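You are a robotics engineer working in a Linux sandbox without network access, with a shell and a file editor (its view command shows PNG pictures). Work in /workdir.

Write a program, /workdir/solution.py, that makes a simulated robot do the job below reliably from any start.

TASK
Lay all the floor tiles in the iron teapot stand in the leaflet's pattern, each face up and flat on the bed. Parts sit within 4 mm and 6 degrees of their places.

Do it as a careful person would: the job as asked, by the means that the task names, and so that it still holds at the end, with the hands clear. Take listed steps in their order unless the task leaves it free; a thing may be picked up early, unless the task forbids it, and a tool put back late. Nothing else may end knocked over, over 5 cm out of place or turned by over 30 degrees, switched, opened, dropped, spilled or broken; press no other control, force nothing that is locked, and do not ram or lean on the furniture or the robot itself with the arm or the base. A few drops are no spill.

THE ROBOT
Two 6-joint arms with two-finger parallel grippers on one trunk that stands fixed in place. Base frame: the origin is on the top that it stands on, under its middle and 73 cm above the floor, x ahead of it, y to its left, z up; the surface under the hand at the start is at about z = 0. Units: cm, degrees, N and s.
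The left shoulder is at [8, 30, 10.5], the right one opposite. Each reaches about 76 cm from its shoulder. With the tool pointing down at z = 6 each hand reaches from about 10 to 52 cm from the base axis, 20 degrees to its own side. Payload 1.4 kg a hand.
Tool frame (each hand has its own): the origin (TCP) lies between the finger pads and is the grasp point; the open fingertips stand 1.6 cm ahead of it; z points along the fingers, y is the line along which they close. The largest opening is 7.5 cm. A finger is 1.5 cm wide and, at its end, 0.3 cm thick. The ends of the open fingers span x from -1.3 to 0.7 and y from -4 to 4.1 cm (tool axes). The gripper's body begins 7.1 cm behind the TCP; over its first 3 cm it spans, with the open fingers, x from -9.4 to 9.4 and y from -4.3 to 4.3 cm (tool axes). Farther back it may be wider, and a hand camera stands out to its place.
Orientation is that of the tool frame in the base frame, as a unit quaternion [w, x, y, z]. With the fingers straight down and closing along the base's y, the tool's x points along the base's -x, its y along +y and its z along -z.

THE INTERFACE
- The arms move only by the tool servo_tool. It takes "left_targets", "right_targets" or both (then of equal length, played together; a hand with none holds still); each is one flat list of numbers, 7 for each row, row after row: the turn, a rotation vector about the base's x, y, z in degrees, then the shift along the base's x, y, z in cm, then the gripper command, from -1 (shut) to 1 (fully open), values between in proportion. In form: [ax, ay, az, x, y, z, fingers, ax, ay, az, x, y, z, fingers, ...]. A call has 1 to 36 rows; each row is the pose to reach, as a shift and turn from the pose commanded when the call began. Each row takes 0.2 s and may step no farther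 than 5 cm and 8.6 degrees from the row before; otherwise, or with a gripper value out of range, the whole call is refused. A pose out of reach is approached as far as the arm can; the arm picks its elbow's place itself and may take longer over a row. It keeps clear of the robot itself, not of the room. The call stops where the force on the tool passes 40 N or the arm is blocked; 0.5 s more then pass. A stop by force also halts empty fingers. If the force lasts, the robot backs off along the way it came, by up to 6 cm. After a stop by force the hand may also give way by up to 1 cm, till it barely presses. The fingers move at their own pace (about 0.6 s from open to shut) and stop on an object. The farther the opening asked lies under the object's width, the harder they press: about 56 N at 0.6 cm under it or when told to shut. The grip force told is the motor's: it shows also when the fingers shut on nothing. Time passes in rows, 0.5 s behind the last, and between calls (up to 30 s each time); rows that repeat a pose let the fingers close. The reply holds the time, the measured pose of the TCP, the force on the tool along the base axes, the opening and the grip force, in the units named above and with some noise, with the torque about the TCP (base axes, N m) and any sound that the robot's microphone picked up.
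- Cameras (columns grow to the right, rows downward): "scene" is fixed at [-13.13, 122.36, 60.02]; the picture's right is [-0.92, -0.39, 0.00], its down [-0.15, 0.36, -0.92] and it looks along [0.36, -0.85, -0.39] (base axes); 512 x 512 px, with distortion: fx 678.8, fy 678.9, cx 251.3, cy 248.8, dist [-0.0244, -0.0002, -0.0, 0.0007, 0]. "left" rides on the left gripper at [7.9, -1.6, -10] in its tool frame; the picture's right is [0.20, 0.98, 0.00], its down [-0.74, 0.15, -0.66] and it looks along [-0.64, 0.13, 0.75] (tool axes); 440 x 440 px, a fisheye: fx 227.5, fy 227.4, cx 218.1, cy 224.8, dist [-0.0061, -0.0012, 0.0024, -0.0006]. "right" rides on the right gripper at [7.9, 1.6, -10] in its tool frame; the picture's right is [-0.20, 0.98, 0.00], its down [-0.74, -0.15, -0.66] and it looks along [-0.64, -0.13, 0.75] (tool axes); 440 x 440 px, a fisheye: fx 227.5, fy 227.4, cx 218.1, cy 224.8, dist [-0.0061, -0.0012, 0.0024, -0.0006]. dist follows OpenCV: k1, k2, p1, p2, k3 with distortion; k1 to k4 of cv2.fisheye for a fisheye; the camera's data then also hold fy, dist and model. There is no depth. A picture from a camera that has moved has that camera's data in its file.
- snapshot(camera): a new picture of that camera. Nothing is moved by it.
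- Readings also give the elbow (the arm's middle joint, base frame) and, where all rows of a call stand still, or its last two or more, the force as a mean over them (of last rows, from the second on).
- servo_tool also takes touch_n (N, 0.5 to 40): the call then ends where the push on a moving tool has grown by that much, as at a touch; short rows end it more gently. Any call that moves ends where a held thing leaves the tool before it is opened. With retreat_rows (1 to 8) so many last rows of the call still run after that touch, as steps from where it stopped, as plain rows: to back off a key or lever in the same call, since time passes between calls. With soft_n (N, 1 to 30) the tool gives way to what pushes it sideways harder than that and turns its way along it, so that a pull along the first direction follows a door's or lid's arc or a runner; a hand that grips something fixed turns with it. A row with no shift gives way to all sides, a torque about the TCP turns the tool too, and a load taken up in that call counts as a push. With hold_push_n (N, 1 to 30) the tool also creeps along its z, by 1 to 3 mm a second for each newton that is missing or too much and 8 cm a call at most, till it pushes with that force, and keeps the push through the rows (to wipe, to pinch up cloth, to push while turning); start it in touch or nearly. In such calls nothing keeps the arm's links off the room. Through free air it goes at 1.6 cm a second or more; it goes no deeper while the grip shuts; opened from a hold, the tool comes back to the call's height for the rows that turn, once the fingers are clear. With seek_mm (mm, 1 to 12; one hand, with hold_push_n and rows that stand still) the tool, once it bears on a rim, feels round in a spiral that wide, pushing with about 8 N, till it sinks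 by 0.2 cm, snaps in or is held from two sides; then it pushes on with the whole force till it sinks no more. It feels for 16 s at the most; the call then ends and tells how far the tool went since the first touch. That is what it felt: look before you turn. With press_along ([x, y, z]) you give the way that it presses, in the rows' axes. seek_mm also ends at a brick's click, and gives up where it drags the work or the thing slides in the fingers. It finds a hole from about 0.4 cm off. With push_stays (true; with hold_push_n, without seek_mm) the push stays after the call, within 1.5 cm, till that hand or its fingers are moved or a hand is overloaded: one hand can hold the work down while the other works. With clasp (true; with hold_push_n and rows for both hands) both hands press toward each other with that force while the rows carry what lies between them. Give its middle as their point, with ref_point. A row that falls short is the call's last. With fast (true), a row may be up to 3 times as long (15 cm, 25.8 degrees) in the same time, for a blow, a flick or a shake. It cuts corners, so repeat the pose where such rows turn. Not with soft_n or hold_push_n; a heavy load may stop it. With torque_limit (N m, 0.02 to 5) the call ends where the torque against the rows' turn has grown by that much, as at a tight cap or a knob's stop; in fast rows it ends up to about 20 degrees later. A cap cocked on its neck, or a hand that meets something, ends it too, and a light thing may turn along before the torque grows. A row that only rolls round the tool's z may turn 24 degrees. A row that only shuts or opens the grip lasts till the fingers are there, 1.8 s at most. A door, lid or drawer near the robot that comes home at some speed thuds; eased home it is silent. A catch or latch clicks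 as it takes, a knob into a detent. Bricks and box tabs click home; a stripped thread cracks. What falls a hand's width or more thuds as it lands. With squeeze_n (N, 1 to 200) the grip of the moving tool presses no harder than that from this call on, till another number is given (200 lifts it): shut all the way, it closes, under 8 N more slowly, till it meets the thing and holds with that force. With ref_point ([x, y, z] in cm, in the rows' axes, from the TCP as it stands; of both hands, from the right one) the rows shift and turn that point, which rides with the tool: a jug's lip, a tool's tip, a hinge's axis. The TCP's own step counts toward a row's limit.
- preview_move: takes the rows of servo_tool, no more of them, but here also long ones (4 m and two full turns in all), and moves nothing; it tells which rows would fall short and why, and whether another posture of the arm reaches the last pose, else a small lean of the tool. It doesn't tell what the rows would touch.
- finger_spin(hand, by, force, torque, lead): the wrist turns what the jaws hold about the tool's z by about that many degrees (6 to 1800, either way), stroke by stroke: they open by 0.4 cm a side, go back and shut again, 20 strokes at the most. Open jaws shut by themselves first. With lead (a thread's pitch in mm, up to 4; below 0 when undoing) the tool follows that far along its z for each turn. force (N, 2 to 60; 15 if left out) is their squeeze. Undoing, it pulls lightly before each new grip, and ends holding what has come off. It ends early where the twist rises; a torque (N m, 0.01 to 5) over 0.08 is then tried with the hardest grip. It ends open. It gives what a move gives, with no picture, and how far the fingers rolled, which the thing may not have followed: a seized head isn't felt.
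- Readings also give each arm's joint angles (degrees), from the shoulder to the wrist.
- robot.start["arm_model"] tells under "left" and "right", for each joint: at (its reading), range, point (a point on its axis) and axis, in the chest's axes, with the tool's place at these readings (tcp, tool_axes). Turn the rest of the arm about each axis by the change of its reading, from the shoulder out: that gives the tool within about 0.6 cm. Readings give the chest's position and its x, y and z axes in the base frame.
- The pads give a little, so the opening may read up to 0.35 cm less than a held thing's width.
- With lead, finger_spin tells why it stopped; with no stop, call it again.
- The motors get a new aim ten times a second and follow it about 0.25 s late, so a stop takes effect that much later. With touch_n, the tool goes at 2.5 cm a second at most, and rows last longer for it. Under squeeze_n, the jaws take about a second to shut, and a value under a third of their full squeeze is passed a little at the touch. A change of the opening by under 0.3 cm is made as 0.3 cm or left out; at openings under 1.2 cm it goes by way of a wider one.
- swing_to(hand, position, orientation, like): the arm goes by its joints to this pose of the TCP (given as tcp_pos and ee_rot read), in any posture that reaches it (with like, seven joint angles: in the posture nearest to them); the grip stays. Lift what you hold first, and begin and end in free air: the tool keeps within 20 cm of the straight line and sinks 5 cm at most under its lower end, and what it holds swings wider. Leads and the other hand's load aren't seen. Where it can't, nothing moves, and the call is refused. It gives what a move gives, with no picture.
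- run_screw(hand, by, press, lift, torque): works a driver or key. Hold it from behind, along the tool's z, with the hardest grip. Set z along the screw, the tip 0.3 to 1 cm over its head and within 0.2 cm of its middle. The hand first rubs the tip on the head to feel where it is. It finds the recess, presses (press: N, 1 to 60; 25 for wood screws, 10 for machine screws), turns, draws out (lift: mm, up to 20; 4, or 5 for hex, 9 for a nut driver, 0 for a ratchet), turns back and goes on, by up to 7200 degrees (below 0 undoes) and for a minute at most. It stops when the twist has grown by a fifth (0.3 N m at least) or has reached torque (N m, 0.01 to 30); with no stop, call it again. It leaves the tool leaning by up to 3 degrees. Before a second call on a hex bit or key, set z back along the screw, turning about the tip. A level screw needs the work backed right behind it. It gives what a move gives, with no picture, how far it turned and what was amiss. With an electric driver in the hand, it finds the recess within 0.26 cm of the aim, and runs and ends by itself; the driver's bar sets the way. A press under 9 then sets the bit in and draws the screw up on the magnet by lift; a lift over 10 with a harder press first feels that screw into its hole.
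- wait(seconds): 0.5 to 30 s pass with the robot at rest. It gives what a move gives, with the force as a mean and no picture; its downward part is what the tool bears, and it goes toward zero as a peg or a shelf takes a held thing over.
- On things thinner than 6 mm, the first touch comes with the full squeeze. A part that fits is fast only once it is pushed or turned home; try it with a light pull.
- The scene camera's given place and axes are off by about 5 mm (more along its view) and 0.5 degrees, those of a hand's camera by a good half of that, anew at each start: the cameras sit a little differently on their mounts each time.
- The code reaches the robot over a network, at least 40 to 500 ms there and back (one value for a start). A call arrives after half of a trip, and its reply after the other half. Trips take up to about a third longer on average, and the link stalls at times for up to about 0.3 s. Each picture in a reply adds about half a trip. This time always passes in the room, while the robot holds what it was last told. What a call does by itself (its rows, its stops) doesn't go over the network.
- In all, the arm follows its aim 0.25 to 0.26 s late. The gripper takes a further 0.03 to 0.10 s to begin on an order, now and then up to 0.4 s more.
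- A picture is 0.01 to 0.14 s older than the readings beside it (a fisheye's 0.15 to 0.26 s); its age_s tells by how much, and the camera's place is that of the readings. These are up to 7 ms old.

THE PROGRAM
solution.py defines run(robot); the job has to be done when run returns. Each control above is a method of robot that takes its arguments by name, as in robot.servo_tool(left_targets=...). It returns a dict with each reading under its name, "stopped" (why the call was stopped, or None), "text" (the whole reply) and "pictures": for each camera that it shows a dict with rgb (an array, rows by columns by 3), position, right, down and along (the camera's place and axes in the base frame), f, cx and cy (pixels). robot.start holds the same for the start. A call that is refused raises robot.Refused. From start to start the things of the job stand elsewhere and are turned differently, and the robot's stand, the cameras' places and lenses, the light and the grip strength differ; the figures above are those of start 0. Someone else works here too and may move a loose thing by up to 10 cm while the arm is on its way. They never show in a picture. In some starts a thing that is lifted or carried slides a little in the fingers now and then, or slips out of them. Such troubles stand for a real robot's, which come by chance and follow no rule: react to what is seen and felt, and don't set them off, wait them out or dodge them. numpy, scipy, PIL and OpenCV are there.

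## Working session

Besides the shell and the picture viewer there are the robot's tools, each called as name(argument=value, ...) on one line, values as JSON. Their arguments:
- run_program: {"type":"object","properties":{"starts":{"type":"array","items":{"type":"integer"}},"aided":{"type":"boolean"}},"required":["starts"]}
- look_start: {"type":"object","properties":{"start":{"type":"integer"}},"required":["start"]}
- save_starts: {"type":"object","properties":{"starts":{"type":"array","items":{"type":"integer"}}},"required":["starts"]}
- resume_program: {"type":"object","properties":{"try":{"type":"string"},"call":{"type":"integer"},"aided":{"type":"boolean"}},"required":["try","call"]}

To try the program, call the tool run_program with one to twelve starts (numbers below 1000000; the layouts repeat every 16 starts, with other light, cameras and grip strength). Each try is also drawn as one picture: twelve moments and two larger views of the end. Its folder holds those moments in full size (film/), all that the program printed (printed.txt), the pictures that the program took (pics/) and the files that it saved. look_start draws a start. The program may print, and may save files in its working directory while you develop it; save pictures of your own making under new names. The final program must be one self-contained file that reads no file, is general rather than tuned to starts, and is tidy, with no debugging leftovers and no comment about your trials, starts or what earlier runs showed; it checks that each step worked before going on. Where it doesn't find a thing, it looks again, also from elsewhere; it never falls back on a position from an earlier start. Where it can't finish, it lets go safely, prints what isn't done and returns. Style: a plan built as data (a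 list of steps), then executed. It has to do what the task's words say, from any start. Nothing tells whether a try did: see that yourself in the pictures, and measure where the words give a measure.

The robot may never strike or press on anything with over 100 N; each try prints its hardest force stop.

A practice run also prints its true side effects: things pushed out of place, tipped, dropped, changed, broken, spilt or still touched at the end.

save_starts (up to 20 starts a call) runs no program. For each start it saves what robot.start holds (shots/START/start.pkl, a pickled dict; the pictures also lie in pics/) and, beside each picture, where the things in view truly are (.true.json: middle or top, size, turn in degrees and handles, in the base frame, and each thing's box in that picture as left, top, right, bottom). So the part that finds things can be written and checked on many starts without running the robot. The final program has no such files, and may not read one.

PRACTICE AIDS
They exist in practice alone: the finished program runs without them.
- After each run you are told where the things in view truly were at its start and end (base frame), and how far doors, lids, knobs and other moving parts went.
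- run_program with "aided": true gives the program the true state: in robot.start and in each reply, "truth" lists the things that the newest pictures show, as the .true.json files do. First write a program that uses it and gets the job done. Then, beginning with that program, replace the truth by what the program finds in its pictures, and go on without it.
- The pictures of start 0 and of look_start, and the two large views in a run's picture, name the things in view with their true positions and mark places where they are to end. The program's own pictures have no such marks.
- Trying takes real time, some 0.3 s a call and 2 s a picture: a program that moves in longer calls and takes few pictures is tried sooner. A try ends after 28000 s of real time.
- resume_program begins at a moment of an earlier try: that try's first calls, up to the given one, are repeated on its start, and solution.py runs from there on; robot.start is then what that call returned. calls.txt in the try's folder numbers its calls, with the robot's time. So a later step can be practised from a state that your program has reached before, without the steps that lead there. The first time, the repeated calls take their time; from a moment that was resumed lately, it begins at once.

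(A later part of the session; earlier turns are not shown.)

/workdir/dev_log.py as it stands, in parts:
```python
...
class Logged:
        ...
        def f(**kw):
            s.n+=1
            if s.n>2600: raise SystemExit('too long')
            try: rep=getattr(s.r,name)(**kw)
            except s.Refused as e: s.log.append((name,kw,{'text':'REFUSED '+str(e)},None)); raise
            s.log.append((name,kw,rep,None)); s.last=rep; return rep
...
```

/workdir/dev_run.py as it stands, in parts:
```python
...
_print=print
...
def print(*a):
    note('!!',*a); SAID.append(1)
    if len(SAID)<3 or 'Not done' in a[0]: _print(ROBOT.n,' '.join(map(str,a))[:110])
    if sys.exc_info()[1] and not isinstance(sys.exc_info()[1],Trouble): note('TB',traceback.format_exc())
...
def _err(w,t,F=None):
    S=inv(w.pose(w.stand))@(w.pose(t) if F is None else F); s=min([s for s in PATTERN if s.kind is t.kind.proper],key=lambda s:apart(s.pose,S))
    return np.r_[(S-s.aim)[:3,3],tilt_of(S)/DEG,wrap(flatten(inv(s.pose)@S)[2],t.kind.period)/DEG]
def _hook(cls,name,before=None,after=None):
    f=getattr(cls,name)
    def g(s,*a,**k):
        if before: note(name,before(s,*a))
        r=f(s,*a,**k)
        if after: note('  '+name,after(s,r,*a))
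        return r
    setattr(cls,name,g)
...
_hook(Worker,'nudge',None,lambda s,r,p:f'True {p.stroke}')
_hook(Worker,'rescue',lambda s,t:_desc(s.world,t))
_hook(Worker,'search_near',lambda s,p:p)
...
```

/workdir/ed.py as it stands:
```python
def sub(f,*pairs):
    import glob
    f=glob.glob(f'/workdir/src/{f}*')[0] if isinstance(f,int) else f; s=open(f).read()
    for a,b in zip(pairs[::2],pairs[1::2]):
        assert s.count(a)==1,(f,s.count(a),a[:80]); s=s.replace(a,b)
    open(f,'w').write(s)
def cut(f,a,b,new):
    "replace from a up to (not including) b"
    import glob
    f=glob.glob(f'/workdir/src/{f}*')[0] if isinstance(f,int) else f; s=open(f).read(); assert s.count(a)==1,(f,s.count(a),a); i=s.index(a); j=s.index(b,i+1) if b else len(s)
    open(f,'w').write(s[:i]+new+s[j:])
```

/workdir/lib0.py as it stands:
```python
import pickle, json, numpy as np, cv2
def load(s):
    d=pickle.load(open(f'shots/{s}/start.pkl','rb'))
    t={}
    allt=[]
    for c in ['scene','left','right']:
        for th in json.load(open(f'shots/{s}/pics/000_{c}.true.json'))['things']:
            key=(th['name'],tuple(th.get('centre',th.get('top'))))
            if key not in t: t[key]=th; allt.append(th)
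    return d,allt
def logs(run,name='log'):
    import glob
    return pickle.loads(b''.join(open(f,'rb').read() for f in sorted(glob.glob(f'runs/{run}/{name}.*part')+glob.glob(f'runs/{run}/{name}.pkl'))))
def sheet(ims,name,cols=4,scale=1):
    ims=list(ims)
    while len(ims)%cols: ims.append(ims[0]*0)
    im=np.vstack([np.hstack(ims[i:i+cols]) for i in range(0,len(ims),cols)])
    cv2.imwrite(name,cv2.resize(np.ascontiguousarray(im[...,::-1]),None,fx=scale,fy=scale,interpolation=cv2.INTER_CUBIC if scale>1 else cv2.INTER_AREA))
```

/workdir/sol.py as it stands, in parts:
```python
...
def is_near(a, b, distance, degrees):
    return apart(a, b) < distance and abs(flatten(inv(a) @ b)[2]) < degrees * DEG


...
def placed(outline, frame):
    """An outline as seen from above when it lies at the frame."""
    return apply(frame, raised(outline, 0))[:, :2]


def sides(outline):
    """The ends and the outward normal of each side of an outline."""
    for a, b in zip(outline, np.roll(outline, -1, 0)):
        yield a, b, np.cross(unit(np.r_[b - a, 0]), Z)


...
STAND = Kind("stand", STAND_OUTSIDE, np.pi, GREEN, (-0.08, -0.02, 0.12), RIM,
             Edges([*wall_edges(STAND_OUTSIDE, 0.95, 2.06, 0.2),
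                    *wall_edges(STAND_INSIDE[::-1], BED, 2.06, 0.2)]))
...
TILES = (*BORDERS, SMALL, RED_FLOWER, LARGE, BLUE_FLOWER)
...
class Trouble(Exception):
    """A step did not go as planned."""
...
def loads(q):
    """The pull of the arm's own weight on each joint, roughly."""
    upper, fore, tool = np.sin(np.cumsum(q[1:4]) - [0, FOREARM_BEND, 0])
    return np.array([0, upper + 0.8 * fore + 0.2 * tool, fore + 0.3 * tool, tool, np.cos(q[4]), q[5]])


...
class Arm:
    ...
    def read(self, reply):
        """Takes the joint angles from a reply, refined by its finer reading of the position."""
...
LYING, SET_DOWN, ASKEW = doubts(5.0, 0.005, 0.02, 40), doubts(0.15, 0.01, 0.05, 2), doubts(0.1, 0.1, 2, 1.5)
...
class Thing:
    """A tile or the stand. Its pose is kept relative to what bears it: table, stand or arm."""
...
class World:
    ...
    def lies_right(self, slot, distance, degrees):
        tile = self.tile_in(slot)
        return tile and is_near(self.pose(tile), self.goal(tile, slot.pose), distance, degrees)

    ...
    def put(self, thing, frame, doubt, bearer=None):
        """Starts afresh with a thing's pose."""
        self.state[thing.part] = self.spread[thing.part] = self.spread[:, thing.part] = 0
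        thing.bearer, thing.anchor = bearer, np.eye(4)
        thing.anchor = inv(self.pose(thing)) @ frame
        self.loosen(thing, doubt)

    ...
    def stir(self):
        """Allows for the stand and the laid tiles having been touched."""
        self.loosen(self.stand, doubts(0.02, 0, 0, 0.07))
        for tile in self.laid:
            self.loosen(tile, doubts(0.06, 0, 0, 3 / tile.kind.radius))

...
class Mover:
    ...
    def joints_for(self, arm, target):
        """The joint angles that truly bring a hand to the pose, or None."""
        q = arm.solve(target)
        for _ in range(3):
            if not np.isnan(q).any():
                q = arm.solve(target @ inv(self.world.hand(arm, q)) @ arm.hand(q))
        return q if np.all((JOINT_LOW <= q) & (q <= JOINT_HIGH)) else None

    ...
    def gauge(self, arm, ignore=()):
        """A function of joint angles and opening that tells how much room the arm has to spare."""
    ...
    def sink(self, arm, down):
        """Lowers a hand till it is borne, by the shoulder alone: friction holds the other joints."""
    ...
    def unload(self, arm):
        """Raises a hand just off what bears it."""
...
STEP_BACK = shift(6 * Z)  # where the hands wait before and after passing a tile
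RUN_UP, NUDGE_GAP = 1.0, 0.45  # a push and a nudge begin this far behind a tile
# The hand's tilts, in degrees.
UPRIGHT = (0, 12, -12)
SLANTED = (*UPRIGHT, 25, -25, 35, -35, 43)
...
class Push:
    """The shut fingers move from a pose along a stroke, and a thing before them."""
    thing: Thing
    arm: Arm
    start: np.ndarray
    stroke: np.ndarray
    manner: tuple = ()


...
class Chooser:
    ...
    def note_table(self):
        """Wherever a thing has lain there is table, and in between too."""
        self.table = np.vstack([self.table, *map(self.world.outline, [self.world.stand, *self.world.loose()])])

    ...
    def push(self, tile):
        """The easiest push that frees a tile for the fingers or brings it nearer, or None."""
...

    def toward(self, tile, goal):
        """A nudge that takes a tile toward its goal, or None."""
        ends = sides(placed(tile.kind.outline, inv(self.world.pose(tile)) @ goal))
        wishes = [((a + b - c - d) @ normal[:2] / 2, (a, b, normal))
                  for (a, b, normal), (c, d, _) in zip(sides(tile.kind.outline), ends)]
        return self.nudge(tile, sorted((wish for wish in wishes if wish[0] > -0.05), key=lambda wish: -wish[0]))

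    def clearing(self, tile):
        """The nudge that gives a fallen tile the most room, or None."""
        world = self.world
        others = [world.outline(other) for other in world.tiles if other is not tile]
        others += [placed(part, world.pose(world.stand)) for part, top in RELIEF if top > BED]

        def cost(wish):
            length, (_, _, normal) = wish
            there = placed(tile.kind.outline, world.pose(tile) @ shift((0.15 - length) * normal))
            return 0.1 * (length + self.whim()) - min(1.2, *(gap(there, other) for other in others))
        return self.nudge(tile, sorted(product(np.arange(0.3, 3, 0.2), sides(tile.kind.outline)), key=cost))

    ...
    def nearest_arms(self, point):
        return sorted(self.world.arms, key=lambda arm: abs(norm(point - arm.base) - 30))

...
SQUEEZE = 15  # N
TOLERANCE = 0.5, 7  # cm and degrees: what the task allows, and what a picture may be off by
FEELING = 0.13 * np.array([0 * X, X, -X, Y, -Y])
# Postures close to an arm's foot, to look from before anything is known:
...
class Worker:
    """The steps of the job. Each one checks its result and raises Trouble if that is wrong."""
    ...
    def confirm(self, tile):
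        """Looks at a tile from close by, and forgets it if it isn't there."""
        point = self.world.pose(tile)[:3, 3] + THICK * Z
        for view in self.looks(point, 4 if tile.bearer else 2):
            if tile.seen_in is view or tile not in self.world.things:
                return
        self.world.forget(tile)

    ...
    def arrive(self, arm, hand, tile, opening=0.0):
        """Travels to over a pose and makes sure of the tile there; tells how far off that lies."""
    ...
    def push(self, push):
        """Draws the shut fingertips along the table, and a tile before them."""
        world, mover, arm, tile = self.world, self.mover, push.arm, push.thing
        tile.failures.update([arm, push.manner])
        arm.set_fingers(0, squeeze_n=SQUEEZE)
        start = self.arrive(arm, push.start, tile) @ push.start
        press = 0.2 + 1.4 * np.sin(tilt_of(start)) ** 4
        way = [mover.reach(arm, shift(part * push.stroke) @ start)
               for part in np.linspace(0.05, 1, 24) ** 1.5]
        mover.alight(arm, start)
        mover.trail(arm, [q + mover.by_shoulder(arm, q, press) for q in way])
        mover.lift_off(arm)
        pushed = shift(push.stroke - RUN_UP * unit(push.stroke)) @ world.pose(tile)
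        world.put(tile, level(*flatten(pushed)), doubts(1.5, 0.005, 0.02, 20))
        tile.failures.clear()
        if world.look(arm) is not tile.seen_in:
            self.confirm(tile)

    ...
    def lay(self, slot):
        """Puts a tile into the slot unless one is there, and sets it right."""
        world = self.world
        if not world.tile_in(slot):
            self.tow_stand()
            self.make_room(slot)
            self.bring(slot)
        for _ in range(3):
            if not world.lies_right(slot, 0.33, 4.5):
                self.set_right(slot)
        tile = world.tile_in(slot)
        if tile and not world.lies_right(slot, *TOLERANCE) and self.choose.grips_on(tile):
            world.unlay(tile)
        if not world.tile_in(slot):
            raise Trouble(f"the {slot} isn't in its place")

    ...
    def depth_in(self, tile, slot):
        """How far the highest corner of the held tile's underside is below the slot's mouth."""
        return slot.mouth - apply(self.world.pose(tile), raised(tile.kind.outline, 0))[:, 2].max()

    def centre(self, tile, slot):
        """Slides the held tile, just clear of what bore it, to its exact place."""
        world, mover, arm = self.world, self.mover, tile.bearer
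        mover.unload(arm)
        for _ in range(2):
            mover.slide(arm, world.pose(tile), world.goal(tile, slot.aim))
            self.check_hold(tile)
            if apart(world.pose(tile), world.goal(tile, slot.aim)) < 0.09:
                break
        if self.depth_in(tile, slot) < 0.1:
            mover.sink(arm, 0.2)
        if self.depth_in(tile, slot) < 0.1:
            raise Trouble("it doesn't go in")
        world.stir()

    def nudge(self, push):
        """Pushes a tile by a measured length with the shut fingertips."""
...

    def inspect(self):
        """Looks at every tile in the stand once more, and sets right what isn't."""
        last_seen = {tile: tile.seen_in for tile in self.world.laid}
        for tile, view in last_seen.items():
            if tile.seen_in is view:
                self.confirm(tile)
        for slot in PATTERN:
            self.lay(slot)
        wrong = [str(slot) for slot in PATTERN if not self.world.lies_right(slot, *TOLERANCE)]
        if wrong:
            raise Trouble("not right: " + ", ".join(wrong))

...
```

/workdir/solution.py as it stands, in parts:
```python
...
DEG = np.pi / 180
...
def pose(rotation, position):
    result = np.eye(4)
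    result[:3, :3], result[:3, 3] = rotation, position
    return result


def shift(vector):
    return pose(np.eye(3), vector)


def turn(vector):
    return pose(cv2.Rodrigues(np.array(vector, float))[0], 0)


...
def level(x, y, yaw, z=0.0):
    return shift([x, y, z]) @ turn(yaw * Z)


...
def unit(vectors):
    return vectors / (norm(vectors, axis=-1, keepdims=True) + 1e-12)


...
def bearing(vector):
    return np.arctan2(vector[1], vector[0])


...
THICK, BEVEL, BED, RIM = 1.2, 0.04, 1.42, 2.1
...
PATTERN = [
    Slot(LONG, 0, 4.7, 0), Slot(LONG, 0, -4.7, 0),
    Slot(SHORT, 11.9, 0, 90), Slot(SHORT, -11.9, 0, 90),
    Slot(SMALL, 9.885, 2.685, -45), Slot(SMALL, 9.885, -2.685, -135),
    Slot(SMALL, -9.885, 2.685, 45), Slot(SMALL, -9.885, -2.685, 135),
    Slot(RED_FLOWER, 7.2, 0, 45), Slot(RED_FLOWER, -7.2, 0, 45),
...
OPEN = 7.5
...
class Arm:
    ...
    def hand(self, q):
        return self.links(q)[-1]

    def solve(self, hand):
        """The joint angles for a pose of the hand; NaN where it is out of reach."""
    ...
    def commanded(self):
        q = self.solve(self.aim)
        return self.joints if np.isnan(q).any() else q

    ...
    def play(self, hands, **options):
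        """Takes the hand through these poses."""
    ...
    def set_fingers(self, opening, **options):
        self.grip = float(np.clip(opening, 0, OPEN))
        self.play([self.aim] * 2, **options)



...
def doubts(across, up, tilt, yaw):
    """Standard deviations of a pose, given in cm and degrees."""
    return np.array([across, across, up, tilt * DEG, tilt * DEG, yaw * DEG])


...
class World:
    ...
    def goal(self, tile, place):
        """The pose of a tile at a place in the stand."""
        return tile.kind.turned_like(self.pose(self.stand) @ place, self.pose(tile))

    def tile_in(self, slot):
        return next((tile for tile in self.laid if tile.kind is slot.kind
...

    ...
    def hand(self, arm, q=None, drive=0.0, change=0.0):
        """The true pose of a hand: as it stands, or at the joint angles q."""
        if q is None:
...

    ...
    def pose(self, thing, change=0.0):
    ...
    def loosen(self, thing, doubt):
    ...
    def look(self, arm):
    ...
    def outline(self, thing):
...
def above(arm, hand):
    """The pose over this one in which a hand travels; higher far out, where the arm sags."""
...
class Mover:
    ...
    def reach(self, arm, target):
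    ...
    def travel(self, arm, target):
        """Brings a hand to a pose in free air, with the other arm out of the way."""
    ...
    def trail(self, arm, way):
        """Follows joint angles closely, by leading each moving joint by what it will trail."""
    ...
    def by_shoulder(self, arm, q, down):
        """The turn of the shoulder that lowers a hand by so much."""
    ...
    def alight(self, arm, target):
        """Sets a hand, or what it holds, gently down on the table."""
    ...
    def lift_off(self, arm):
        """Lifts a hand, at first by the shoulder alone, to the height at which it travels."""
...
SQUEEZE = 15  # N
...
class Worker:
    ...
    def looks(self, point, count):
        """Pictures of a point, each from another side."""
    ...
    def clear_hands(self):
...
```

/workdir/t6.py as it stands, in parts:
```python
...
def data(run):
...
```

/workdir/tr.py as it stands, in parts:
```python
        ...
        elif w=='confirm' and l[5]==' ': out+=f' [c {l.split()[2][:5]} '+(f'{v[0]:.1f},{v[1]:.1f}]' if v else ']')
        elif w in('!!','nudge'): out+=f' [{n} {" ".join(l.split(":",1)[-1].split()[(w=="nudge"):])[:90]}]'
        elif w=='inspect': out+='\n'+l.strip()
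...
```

```bash
cd /workdir && cat ed.py build.sh | head -40; python3 - <<'E'
from ed import *
sub(80,'''            mover.sink(arm, 0.2)
        if self.depth_in(tile, slot) < 0.1:
            raise Trouble("it doesn't go in")
        world.stir()
''','''            mover.sink(arm, 0.2)
            if self.depth_in(tile, slot) < 0.2:
                raise Trouble("it doesn't go in")
            mover.unload(arm)  # or the opening fingers would drag the neighbours along
        world.stir()
''')
E
cat > mkres.py <<'E'
# mkres.py RUN n : dev_state.py holding the world before look n (resume at call n-1)
from t6 import *
import base64,zlib
run=sys.argv[1].replace('/','_start'); n=int(sys.argv[2]); L,K=data(run)
b=base64.b64encode(zlib.compress(pickle.dumps((L[0][2],K[n])))).decode()
open('dev_state.py','w').write(f'''
import base64,zlib
START0,STATE=pickle.loads(zlib.decompress(base64.b64decode("{b}")))
def restored(robot):
    KINDS={{k.name:k for k in (STAND,*TILES)}}
    now=robot.start; robot.start=START0; d=STATE; k=Worker(robot); w=k.world
    w.state,w.spread,w.leaflet=d['state'].copy(),d['spread'].copy(),d['leaflet']
    for a,s,l in zip(w.arms,d['arms'],d['last']): a.joints,a.aim,a.opening,a.grip=s; w.last_joints[a]=l; a.read(now)
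    w.things=[Thing(KINDS[t[0]],t[1],None,t[3],t[4],None,t[5]) for t in d['things']]
    A={{a.name:a for a in w.arms}}
    for t,s in zip(w.things,d['things']): t.bearer=A[s[2]] if s[2] in A else None if s[2] is None else w.things[s[2]]
    k.choose.note_table(); w.counted=True
    return k
''')
E
python3 mkres.py 028/120 835; ls -la dev_state.py; sed -n 828,840p runs/028_start120/calls.txt | cut -c1-150; grep -c . runs/028_start120/calls.txt; python3 - <<'E'
import lib0
L=lib0.logs('028_start120'); print(len(L), sum(l[0]=='preview_move' for l in L[:835]), [l[0] for l in L[826:837]])
E
```

```text
def sub(f,*pairs):
    import glob
    f=glob.glob(f'/workdir/src/{f}*')[0] if isinstance(f,int) else f; s=open(f).read()
    for a,b in zip(pairs[::2],pairs[1::2]):
        assert s.count(a)==1,(f,s.count(a),a[:80]); s=s.replace(a,b)
    open(f,'w').write(s)
def cut(f,a,b,new):
    "replace from a up to (not including) b"
    import glob
    f=glob.glob(f'/workdir/src/{f}*')[0] if isinstance(f,int) else f; s=open(f).read(); assert s.count(a)==1,(f,s.count(a),a); i=s.index(a); j=s.index(b,i+1) if b else len(s)
    open(f,'w').write(s[:i]+new+s[j:])
#!/bin/bash
# ./build.sh [dev files...]: sol.py = program only; solution.py = program + dev files
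cd /workdir; cat src/*.py > sol.py; cat sol.py "$@" > solution.py; python -m py_compile solution.py
-rw-r--r-- 1 agent agent 1889373 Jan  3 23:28 dev_state.py
828 1915.5 s servo_tool
829 1915.6 s snapshot
830 1916.7 s preview_move
831 1919.7 s servo_tool
832 1919.9 s snapshot
833 1922.1 s preview_move
834 1924.0 s servo_tool
835 1924.1 s snapshot
836 1925.5 s preview_move
837 1928.1 s servo_tool
838 1928.5 s preview_move
839 1930.9 s servo_tool
840 1931.1 s snapshot
867
868 131 ['snapshot', 'preview_move', 'servo_tool', 'snapshot', 'preview_move', 'servo_tool', 'snapshot', 'preview_move', 'servo_tool', 'snapshot', 'preview_move']
```

```bash
cd /workdir && sed -i "s/^b=base64/L[0][2]['pictures'].pop('scene',0)\nb=base64/" mkres.py && python3 mkres.py 028/120 835 && cat > dev_exp4.py <<'E'
def _run(robot):
    k=restored(robot); w,m=k.world,k.mover; arm=w.arms[1]; w.look(arm)
    slot=PATTERN[11]; tile=w.tile_in(slot)
    def show(tag):
        w.stir(); w.loosen(tile,doubts(0.2,0,0,2))
        for v in k.looks(w.pose(tile)[:3,3]+THICK*Z,2): pass
        _print(tag,ROBOT.n,' | '.join('%.1f %.1f %.1f'%tuple(_err(w,w.tile_in(PATTERN[i]))[[0,1,4]]*[10,10,1]) for i in (11,8,14,10)))
    show('begin')
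    for press in (0.2,1.0):
        d=unit((w.goal(tile,slot.aim)-w.pose(tile))[:3,3]*[1,1,0]); c=w.outline(tile).mean(0)
        start=min((level(*(c-0.35*d[:2]),bearing(d)+s*DEG,BED+THICK+0.2) for s in (90,-90)),key=lambda h:abs(arm.solve(h)[5]))
        arm.set_fingers(0,squeeze_n=SQUEEZE); m.travel(arm,above(arm,start)); m.alight(arm,start)
        h0=w.hand(arm); way=[m.reach(arm,shift(p*0.7*d)@h0) for p in np.linspace(0.05,1,24)]
        m.trail(arm,[q+m.by_shoulder(arm,q,press) for q in way])
        _print('moved',(w.hand(arm)-h0)[:3,3],d,h0[2,3],ROBOT.last['right_wrist_force'])
        m.lift_off(arm); arm.set_fingers(OPEN); show(f'trail {press}')
    for press in (0.0,1.0):
        d=unit((w.goal(tile,slot.aim)-w.pose(tile))[:3,3]*[1,1,0]); c=w.outline(tile).mean(0)
        s=min((90,-90),key=lambda s:abs(arm.solve(level(*c,bearing(d)+s*DEG,3))[5])); side=-np.sign(s)
        start=level(*(c-0.35*d[:2]),bearing(d)+s*DEG,BED+THICK+0.2)@turn(-side*8*DEG*X)@shift(-side*1.5*Y)
        arm.set_fingers(3); m.travel(arm,above(arm,start)); m.alight(arm,start); m.sink(arm,0.1)
        q=arm.commanded(); arm.play([arm.hand(q+m.by_shoulder(arm,q,press))])
        h0=w.hand(arm); arm.set_fingers(4.2)
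        _print('moved',(w.hand(arm)-h0)[:3,3],d,h0[:3,1]*side,ROBOT.last['right_wrist_force'],arm.opening)
        m.lift_off(arm); arm.set_fingers(OPEN); show(f'open {press}')
    k.clear_hands()
E
./build.sh dev_log.py dev_run.py dev_state.py dev_exp4.py; ls -la solution.py
```

```text
-rw-r--r-- 1 agent agent 1371412 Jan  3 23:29 solution.py
```

resume_program(try="028_start120", call=834)

```text
start 120: the program ran to its end; ended at 2089 s after 87 calls; force stops 0; side effects: none; picture: runs/029_start120/film.png
truly, at the start (base frame, cm): iron teapot stand middle [32.5, -35.0, 1.1], turned -90.0 degrees; long border tile middle [44.2, -38.4, 0.6], turned -86.0 degrees; long border tile middle [6.6, -44.7, 0.6], turned 4.0 degrees; short border tile middle [34.3, -12.8, 0.6], turned -34.0 degrees; short border tile middle [36.6, -73.7, 0.6], turned 149.0 degrees; small triangle tile middle [20.7, -15.2, 0.6], turned -113.0 degrees; small triangle tile middle [35.8, 0.6, 0.6], turned 51.0 degrees; small triangle tile middle [43.4, -56.3, 0.6], turned -153.0 degrees; small triangle tile middle [19.9, -51.4, 0.6], turned -172.0 degrees; large triangle tile middle [51.5, -2.3, 0.6], turned -98.0 degrees; large triangle tile middle [26.7, -2.1, 0.6], turned 156.0 degrees; large triangle tile middle [23.3, -63.0, 0.6], turned 49.0 degrees; large triangle tile middle [8.8, -68.9, 0.6], turned -138.0 degrees; flower tile middle [18.8, -28.0, 0.6], turned -64.0 degrees; flower tile middle [18.3, -37.3, 0.6], turned -146.0 degrees; flower tile middle [22.8, 9.8, 0.6], turned -90.0 degrees
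truly, at the end (base frame, cm): iron teapot stand middle [32.5, -35.0, 1.1], turned -90.0 degrees; long border tile middle [27.7, -35.0, 2.0], turned -90.0 degrees; long border tile middle [37.3, -34.9, 2.0], turned 90.0 degrees; short border tile middle [32.5, -47.0, 2.0], turned 0.0 degrees; short border tile middle [32.6, -23.0, 2.0], turned -180.0 degrees; small triangle tile middle [29.7, -45.0, 2.0], turned 133.0 degrees; small triangle tile middle [35.4, -45.1, 2.0], turned -135.0 degrees; small triangle tile middle [35.3, -24.9, 2.0], turned -45.0 degrees; small triangle tile middle [29.7, -24.9, 2.0], turned 45.0 degrees; large triangle tile middle [30.5, -31.2, 2.0], turned -90.0 degrees; large triangle tile middle [34.5, -31.2, 2.0], turned 90.0 degrees; large triangle tile middle [30.5, -38.7, 2.0], turned -90.0 degrees; large triangle tile middle [34.5, -38.9, 2.0], turned 89.0 degrees; flower tile middle [32.4, -42.1, 2.0], turned -135.0 degrees; flower tile middle [32.3, -27.5, 2.0], turned 135.0 degrees; flower tile middle [32.3, -35.0, 2.0], turned -135.0 degrees
begin 7 6.0 -1.5 -0.1 | 1.5 1.8 0.0 | -0.5 1.7 0.2 | 0.4 0.1 0.1
moved [-0.06 -0.34  0.01] [-0.22 -0.98  0.  ] 2.79429403354201 [3.8, 0.3, 3.2]
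trail 0.2 25 3.9 -0.4 0.1 | 1.7 1.7 0.1 | -0.2 1.6 0.3 | 0.7 0.0 0.1
moved [-0.02 -0.04  0.02] [-0.08 -1.    0.  ] 2.8044471000496096 [-3.0, 2.8, 7.2]
trail 1.0 43 3.8 -0.2 0.1 | 1.7 1.8 0.1 | -0.3 1.8 0.3 | 0.6 0.1 0.2
moved [-0.01  0.22  0.12] [-0.01 -1.    0.  ] [-0.01 -0.99 -0.14] [-3.5, 0.8, 3.8] 4.15
open 0.0 64 -0.1 0.3 -0.2 | 1.7 1.6 0.1 | -0.2 1.7 0.2 | 0.8 0.0 0.1
moved [-0.43 -0.03  0.13] [0.97 0.24 0.  ] [ 0.96  0.24 -0.15] [-2.0, -0.5, 10.4] 4.21
open 1.0 85 1.6 -1.1 -0.1 | 1.7 1.5 -0.0 | -0.2 1.7 0.2 | 0.7 -0.1 0.0
real 126 cpu 14
```

```bash
cd /workdir && python3 - <<'E'
from ed import *
cut(70,'    def toward(self, tile, goal):','    def clearing(','''    def squaring(self, tile, goal):
        """A nudge flat on a side of a laid tile, which turns and shifts it toward its goal; or None."""
        ends = sides(placed(tile.kind.outline, inv(self.world.pose(tile)) @ goal))
        wishes = [((a + b - c - d) @ normal[:2] / 2, (a, b, normal))
                  for (a, b, _), (c, d, normal) in zip(sides(tile.kind.outline), ends)]
        return self.nudge(tile, sorted((wish for wish in wishes if wish[0] > -0.05), key=lambda wish: -wish[0]))

    def drag(self, tile, goal):
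        """The push of one fingertip on top of a laid tile that shifts it to its goal, or None."""
        middle, stroke = self.world.outline(tile).mean(0), (goal - self.world.pose(tile))[:3, 3]
        rooms = {arm: self.mover.gauge(arm) for arm in self.nearest_arms(goal[:3, 3])}
        for tilt, arm, side in product(UPRIGHT, rooms, (1, -1)):
            start = (level(*middle, bearing(stroke) + 90 * side * DEG, BED + THICK + 0.4) @ turn(tilt * DEG * Y)
                     @ turn(8 * side * DEG * X) @ shift(side * DRAG_OPENING / 2 * Y))
            if all(rooms[arm](self.mover.joints_for(arm, hand), DRAG_OPENING) > 0
                   for hand in (start, above(arm, start))):
                return Push(tile, arm, start, stroke)
        return None

''')
sub(70,'''RUN_UP, NUDGE_GAP = 1.0, 0.45  # a push and a nudge begin this far behind a tile
''','''RUN_UP, NUDGE_GAP = 1.0, 0.45  # a push and a nudge begin this far behind a tile
DRAG_OPENING = 3.0
''','''"""The shut fingers move from a pose along a stroke, and a thing before them."""''','''"""The fingers move from a pose along a stroke, and a thing with them."""''')
cut(80,'''        mover.lift_off(arm)
        arm.set_fingers(OPEN)
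        world.stir()
        pushed = shift(push.stroke - NUDGE''','    def inspect(','''        self.withdraw(arm, tile, push.stroke - NUDGE_GAP * unit(push.stroke))

    def drag(self, push):
        """Rests one fingertip on a laid tile and slides that over the bed, by opening the fingers."""
        world, mover, arm, tile = self.world, self.mover, push.arm, push.thing

        def fingertip():
            return world.hand(arm)[:3, 3] @ unit(push.stroke) + arm.opening / 2
        arm.set_fingers(DRAG_OPENING)
        mover.alight(arm, self.arrive(arm, push.start, tile, DRAG_OPENING) @ push.start)
        mover.sink(arm, 0.1)
        end = fingertip() + norm(push.stroke)
        while fingertip() < end - 0.07 and arm.grip < DRAG_OPENING + 2 * norm(push.stroke) + 0.7:
            arm.set_fingers(arm.grip + 0.32)
        self.withdraw(arm, tile, push.stroke)

    def withdraw(self, arm, tile, moved):
        """Takes a hand off a tile that it has moved by about so much."""
        world = self.world
        self.mover.lift_off(arm)
        arm.set_fingers(OPEN)
        world.stir()
        world.put(tile, shift(moved) @ world.pose(tile), 1.3 * SET_DOWN, tile.bearer)

    def set_right(self, slot):
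        """Nudges a laid tile that lies askew, if there is room for that, or else drags it."""
        world, tile = self.world, self.world.tile_in(slot)
        if not tile:
            return
        goal = world.goal(tile, slot.aim)
        nudge = not is_near(world.pose(tile), goal, np.inf, 3) and self.choose.squaring(tile, goal)
        drag = self.choose.drag(tile, goal)
        if nudge:
            self.nudge(nudge)
        elif drag:
            self.drag(drag)
        self.confirm(tile)

''')
E
for s in 115 116 117 118 119 121 122 123 125 126; do grep -h " inspect" runs/028_start$s/trace.txt | cut -c1-220; done; grep -h -B0 -A3 "^ *[0-9]* set_right" runs/02[0-8]_start*/trace.txt | grep -E "set_right|nudge" | awk '!s[$0]++' | head -60 | cut -c1-100
```

```text
1045 set_right small triangle [-0.15 -0.15 -0.    0.02 -0.21]
1045   set_right [-0.15 -0.15 -0.    0.02 -0.21]
1045 set_right large triangle [ 0.18 -0.13  0.01  0.01  0.3 ]
1045   set_right [ 0.18 -0.13  0.01  0.01  0.3 ]
1055 set_right small triangle [-0.24 -0.14  0.    0.01  0.02]
1055   set_right [-0.24 -0.14  0.    0.01  0.02]
1064 set_right small triangle [-0.26 -0.14  0.    0.01  0.04]
1064   set_right [-0.26 -0.14  0.    0.01  0.04]
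1073 set_right small triangle [-0.25 -0.14  0.    0.01 -0.  ]
1073   set_right [-0.25 -0.14  0.    0.01 -0.  ]
1082 set_right small triangle [-0.24 -0.14  0.    0.01  0.01]
1082   set_right [-0.24 -0.14  0.    0.01  0.01]
1198 set_right large triangle [ 0.27 -0.06  0.01  0.04 -0.02]
1198   set_right [ 0.27 -0.06  0.01  0.04 -0.02]
 220 set_right long border [-0.19  0.24  0.    0.02 -0.12]
 433 set_right long border [-0.14 -0.04  0.    0.01 -0.26]
 897 set_right large triangle [-0.34 -0.06  0.    0.02  0.19]
 897   set_right [-0.34 -0.06  0.    0.02  0.19]
 835 set_right large triangle [-0.04  0.31  0.01  0.03  0.38]
 584 set_right small triangle [0.22 0.41 0.   0.02 2.75]
 832 set_right large triangle [ 0.66 -0.08 -0.01  0.02 -0.36]
 832   set_right [ 0.66 -0.08 -0.01  0.02 -0.36]
 832 set_right large triangle [-0.29  0.01  0.    0.03 -0.52]
 832   set_right [-0.29  0.01  0.    0.03 -0.52]
 843 set_right large triangle [ 0.62 -0.14 -0.01  0.02 -0.04]
 843   set_right [ 0.62 -0.14 -0.01  0.02 -0.04]
 843 set_right large triangle [-0.28  0.01  0.    0.03 -0.44]
 843   set_right [-0.28  0.01  0.    0.03 -0.44]
 854 set_right large triangle [ 0.67 -0.07 -0.01  0.02 -0.31]
 854   set_right [ 0.67 -0.07 -0.01  0.02 -0.31]
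 854 set_right large triangle [-0.27  0.    0.    0.03 -0.4 ]
 854   set_right [-0.27  0.    0.    0.03 -0.4 ]
 865 set_right large triangle [ 0.68 -0.08 -0.01  0.02 -0.17]
 865   set_right [ 0.68 -0.08 -0.01  0.02 -0.17]
 865 set_right large triangle [-0.27  0.01  0.    0.03 -0.39]
 865   set_right [-0.27  0.01  0.    0.03 -0.39]
 283 set_right long border [ 0.18  0.04  0.    0.01 -0.2 ]
 925 set_right small triangle [ 0.15 -0.18 -0.01  0.02 -0.5 ]
 925   set_right [ 0.15 -0.18 -0.01  0.02 -0.5 ]
```

```bash
cd /workdir && python3 - <<'E'
from ed import *
sub(80,'world.lies_right(slot, 0.33, 4.5)','world.lies_right(slot, *GOOD_ENOUGH)','''TOLERANCE = 0.5, 7  # cm and degrees: what the task allows, and what a picture may be off by
''','''# In cm and degrees: a tile is set right beyond the first, and is surely wrong beyond the second.
GOOD_ENOUGH, TOLERANCE = (0.29, 4.5), (0.45, 7)
''')
sub('dev_run.py',"_hook(Worker,'rescue'","_hook(Worker,'drag',None,lambda s,r,p:f'True {p.stroke}')\n_hook(Worker,'rescue'")
sub('tr.py',"elif w in('!!','nudge'): out+=f' [{n} {\" \".join(l.split(\":\",1)[-1].split()[(w==\"nudge\"):])[:90]}]'","elif w=='set_right': out+=f' [{n} SR {f(2)} {v[4:5]}' if l[5]!=' ' else f' -> {f(2)} {v[4:5]}]'\n        elif w in('!!','nudge'): out+=f' [{n} {\" \".join(l.split(\":\",1)[-1].split()[(w==\"nudge\"):])[:90]}]'")
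E
cat > dev_exp4.py <<'E'
def _run(robot):
    k=restored(robot); w,m=k.world,k.mover; arm=w.arms[1]; w.look(arm)
    def show(tag):
        _print(tag,ROBOT.n,'|'.join('%.1f %.1f'%tuple(_err(w,w.tile_in(s))[:2]*10) for s in PATTERN))
    show('begin'); k.inspect(); show('inspected')
    for i,off in ((14,(0.2,-0.1)),(8,(-0.3,-0.1)),(4,(-0.3,-0.2)),(13,(-0.3,0.1)),(7,(0.2,0.2)),(0,(0.25,0)),(3,(0,0.2))):
        s=PATTERN[i]; t=w.tile_in(s); a=_err(w,t)
        k.drag(k.choose.drag(t,w.goal(t,shift([*off,0])@s.aim))); k.confirm(t); b=_err(w,t)
        k.set_right(s); c=_err(w,t); _print(i,off,*(x[[0,1,4]]*[10,10,1] for x in (a,b,c)))
    k.inspect(); show('end'); k.clear_hands()
E
./build.sh dev_log.py dev_run.py dev_state.py dev_exp4.py
```

```text
(no output)
```

resume_program(try="028_start120", call=834)

```text
start 120: the program ran to its end; ended at 2582 s after 424 calls; force stops 0; side effects: none; picture: runs/030_start120/film.png
truly, at the start (base frame, cm): iron teapot stand middle [32.5, -35.0, 1.1], turned -90.0 degrees; long border tile middle [44.2, -38.4, 0.6], turned -86.0 degrees; long border tile middle [6.6, -44.7, 0.6], turned 4.0 degrees; short border tile middle [34.3, -12.8, 0.6], turned -34.0 degrees; short border tile middle [36.6, -73.7, 0.6], turned 149.0 degrees; small triangle tile middle [20.7, -15.2, 0.6], turned -113.0 degrees; small triangle tile middle [35.8, 0.6, 0.6], turned 51.0 degrees; small triangle tile middle [43.4, -56.3, 0.6], turned -153.0 degrees; small triangle tile middle [19.9, -51.4, 0.6], turned -172.0 degrees; large triangle tile middle [51.5, -2.3, 0.6], turned -98.0 degrees; large triangle tile middle [26.7, -2.1, 0.6], turned 156.0 degrees; large triangle tile middle [23.3, -63.0, 0.6],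 turned 49.0 degrees; large triangle tile middle [8.8, -68.9, 0.6], turned -138.0 degrees; flower tile middle [18.8, -28.0, 0.6], turned -64.0 degrees; flower tile middle [18.3, -37.3, 0.6], turned -146.0 degrees; flower tile middle [22.8, 9.8, 0.6], turned -90.0 degrees
truly, at the end (base frame, cm): iron teapot stand middle [32.5, -35.0, 1.1], turned -90.0 degrees; long border tile middle [27.7, -34.8, 2.0], turned -90.0 degrees; long border tile middle [37.3, -34.9, 2.0], turned 90.0 degrees; short border tile middle [32.5, -46.7, 2.0], turned 0.0 degrees; short border tile middle [32.6, -23.0, 2.0], turned -180.0 degrees; small triangle tile middle [29.7, -44.8, 2.0], turned 135.0 degrees; small triangle tile middle [35.3, -44.8, 2.0], turned -135.0 degrees; small triangle tile middle [35.3, -24.9, 2.0], turned -45.0 degrees; small triangle tile middle [29.7, -25.1, 2.0], turned 45.0 degrees; large triangle tile middle [30.5, -31.3, 2.0], turned -90.0 degrees; large triangle tile middle [34.4, -31.3, 2.0], turned 90.0 degrees; large triangle tile middle [30.6, -38.5, 2.0], turned -90.0 degrees; large triangle tile middle [34.4, -38.6, 2.0], turned 89.0 degrees; flower tile middle [32.3, -42.2, 2.0], turned -136.0 degrees; flower tile middle [32.4, -27.7, 2.0], turned 135.0 degrees; flower tile middle [32.4, -34.9, 2.0], turned -135.0 degrees
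begin 1 -0.2 0.4|0.6 -0.9|0.5 -0.9|-1.0 -0.1|0.6 0.1|0.4 -1.3|-0.3 0.2|-1.2 -1.3|1.4 1.5|1.1 0.9|0.4 -0.1|6.2 -1.2|-0.7 1.1|-2.8 0.1|-0.5 1.7
inspected 99 -0.9 0.5|-0.1 -0.8|0.2 -0.7|-1.9 -0.2|0.4 0.4|0.3 -1.0|-0.9 0.4|-0.9 -1.2|-0.1 1.1|0.6 0.8|-0.1 0.1|-0.0 0.9|-1.2 1.2|0.2 -0.0|-0.9 1.7
14 (0.2, -0.1) [-0.9   1.73  0.25] [2.28 0.28 0.31] [-0.04  0.7   0.17]
8 (-0.3, -0.1) [-0.28  0.93 -0.06] [-2.76  0.24 -0.2 ] [-0.13  0.65  0.05]
4 (-0.3, -0.2) [0.45 0.15 0.34] [-1.59 -0.43 -0.03] [-0.88 -0.15 -0.14]
13 (-0.3, 0.1) [ 0.23 -0.26 -0.73] [-2.32  1.29 -0.58] [ 0.33  0.71 -0.34]
7 (0.2, 0.2) [-0.55 -1.41  0.02] [ 0.29 -0.36 -0.54] [-1.12 -0.75 -0.14]
0 (0.25, 0) [-1.76  0.94  0.13] [0.65 0.62 0.03] [0.76 0.6  0.07]
3 (0, 0.2) [-2.4   0.04 -0.18] [-0.21  1.16 -0.28] [ 0.55  0.32 -0.33]
end 422 0.0 0.8|-1.0 -0.2|-0.3 -0.2|0.8 0.4|-1.3 0.5|-0.3 -0.6|0.9 1.1|0.5 -0.3|-1.1 1.0|-0.3 2.0|-0.8 0.7|-0.7 1.2|0.1 0.4|-0.5 1.5|-0.5 1.2
real 544 cpu 49
```

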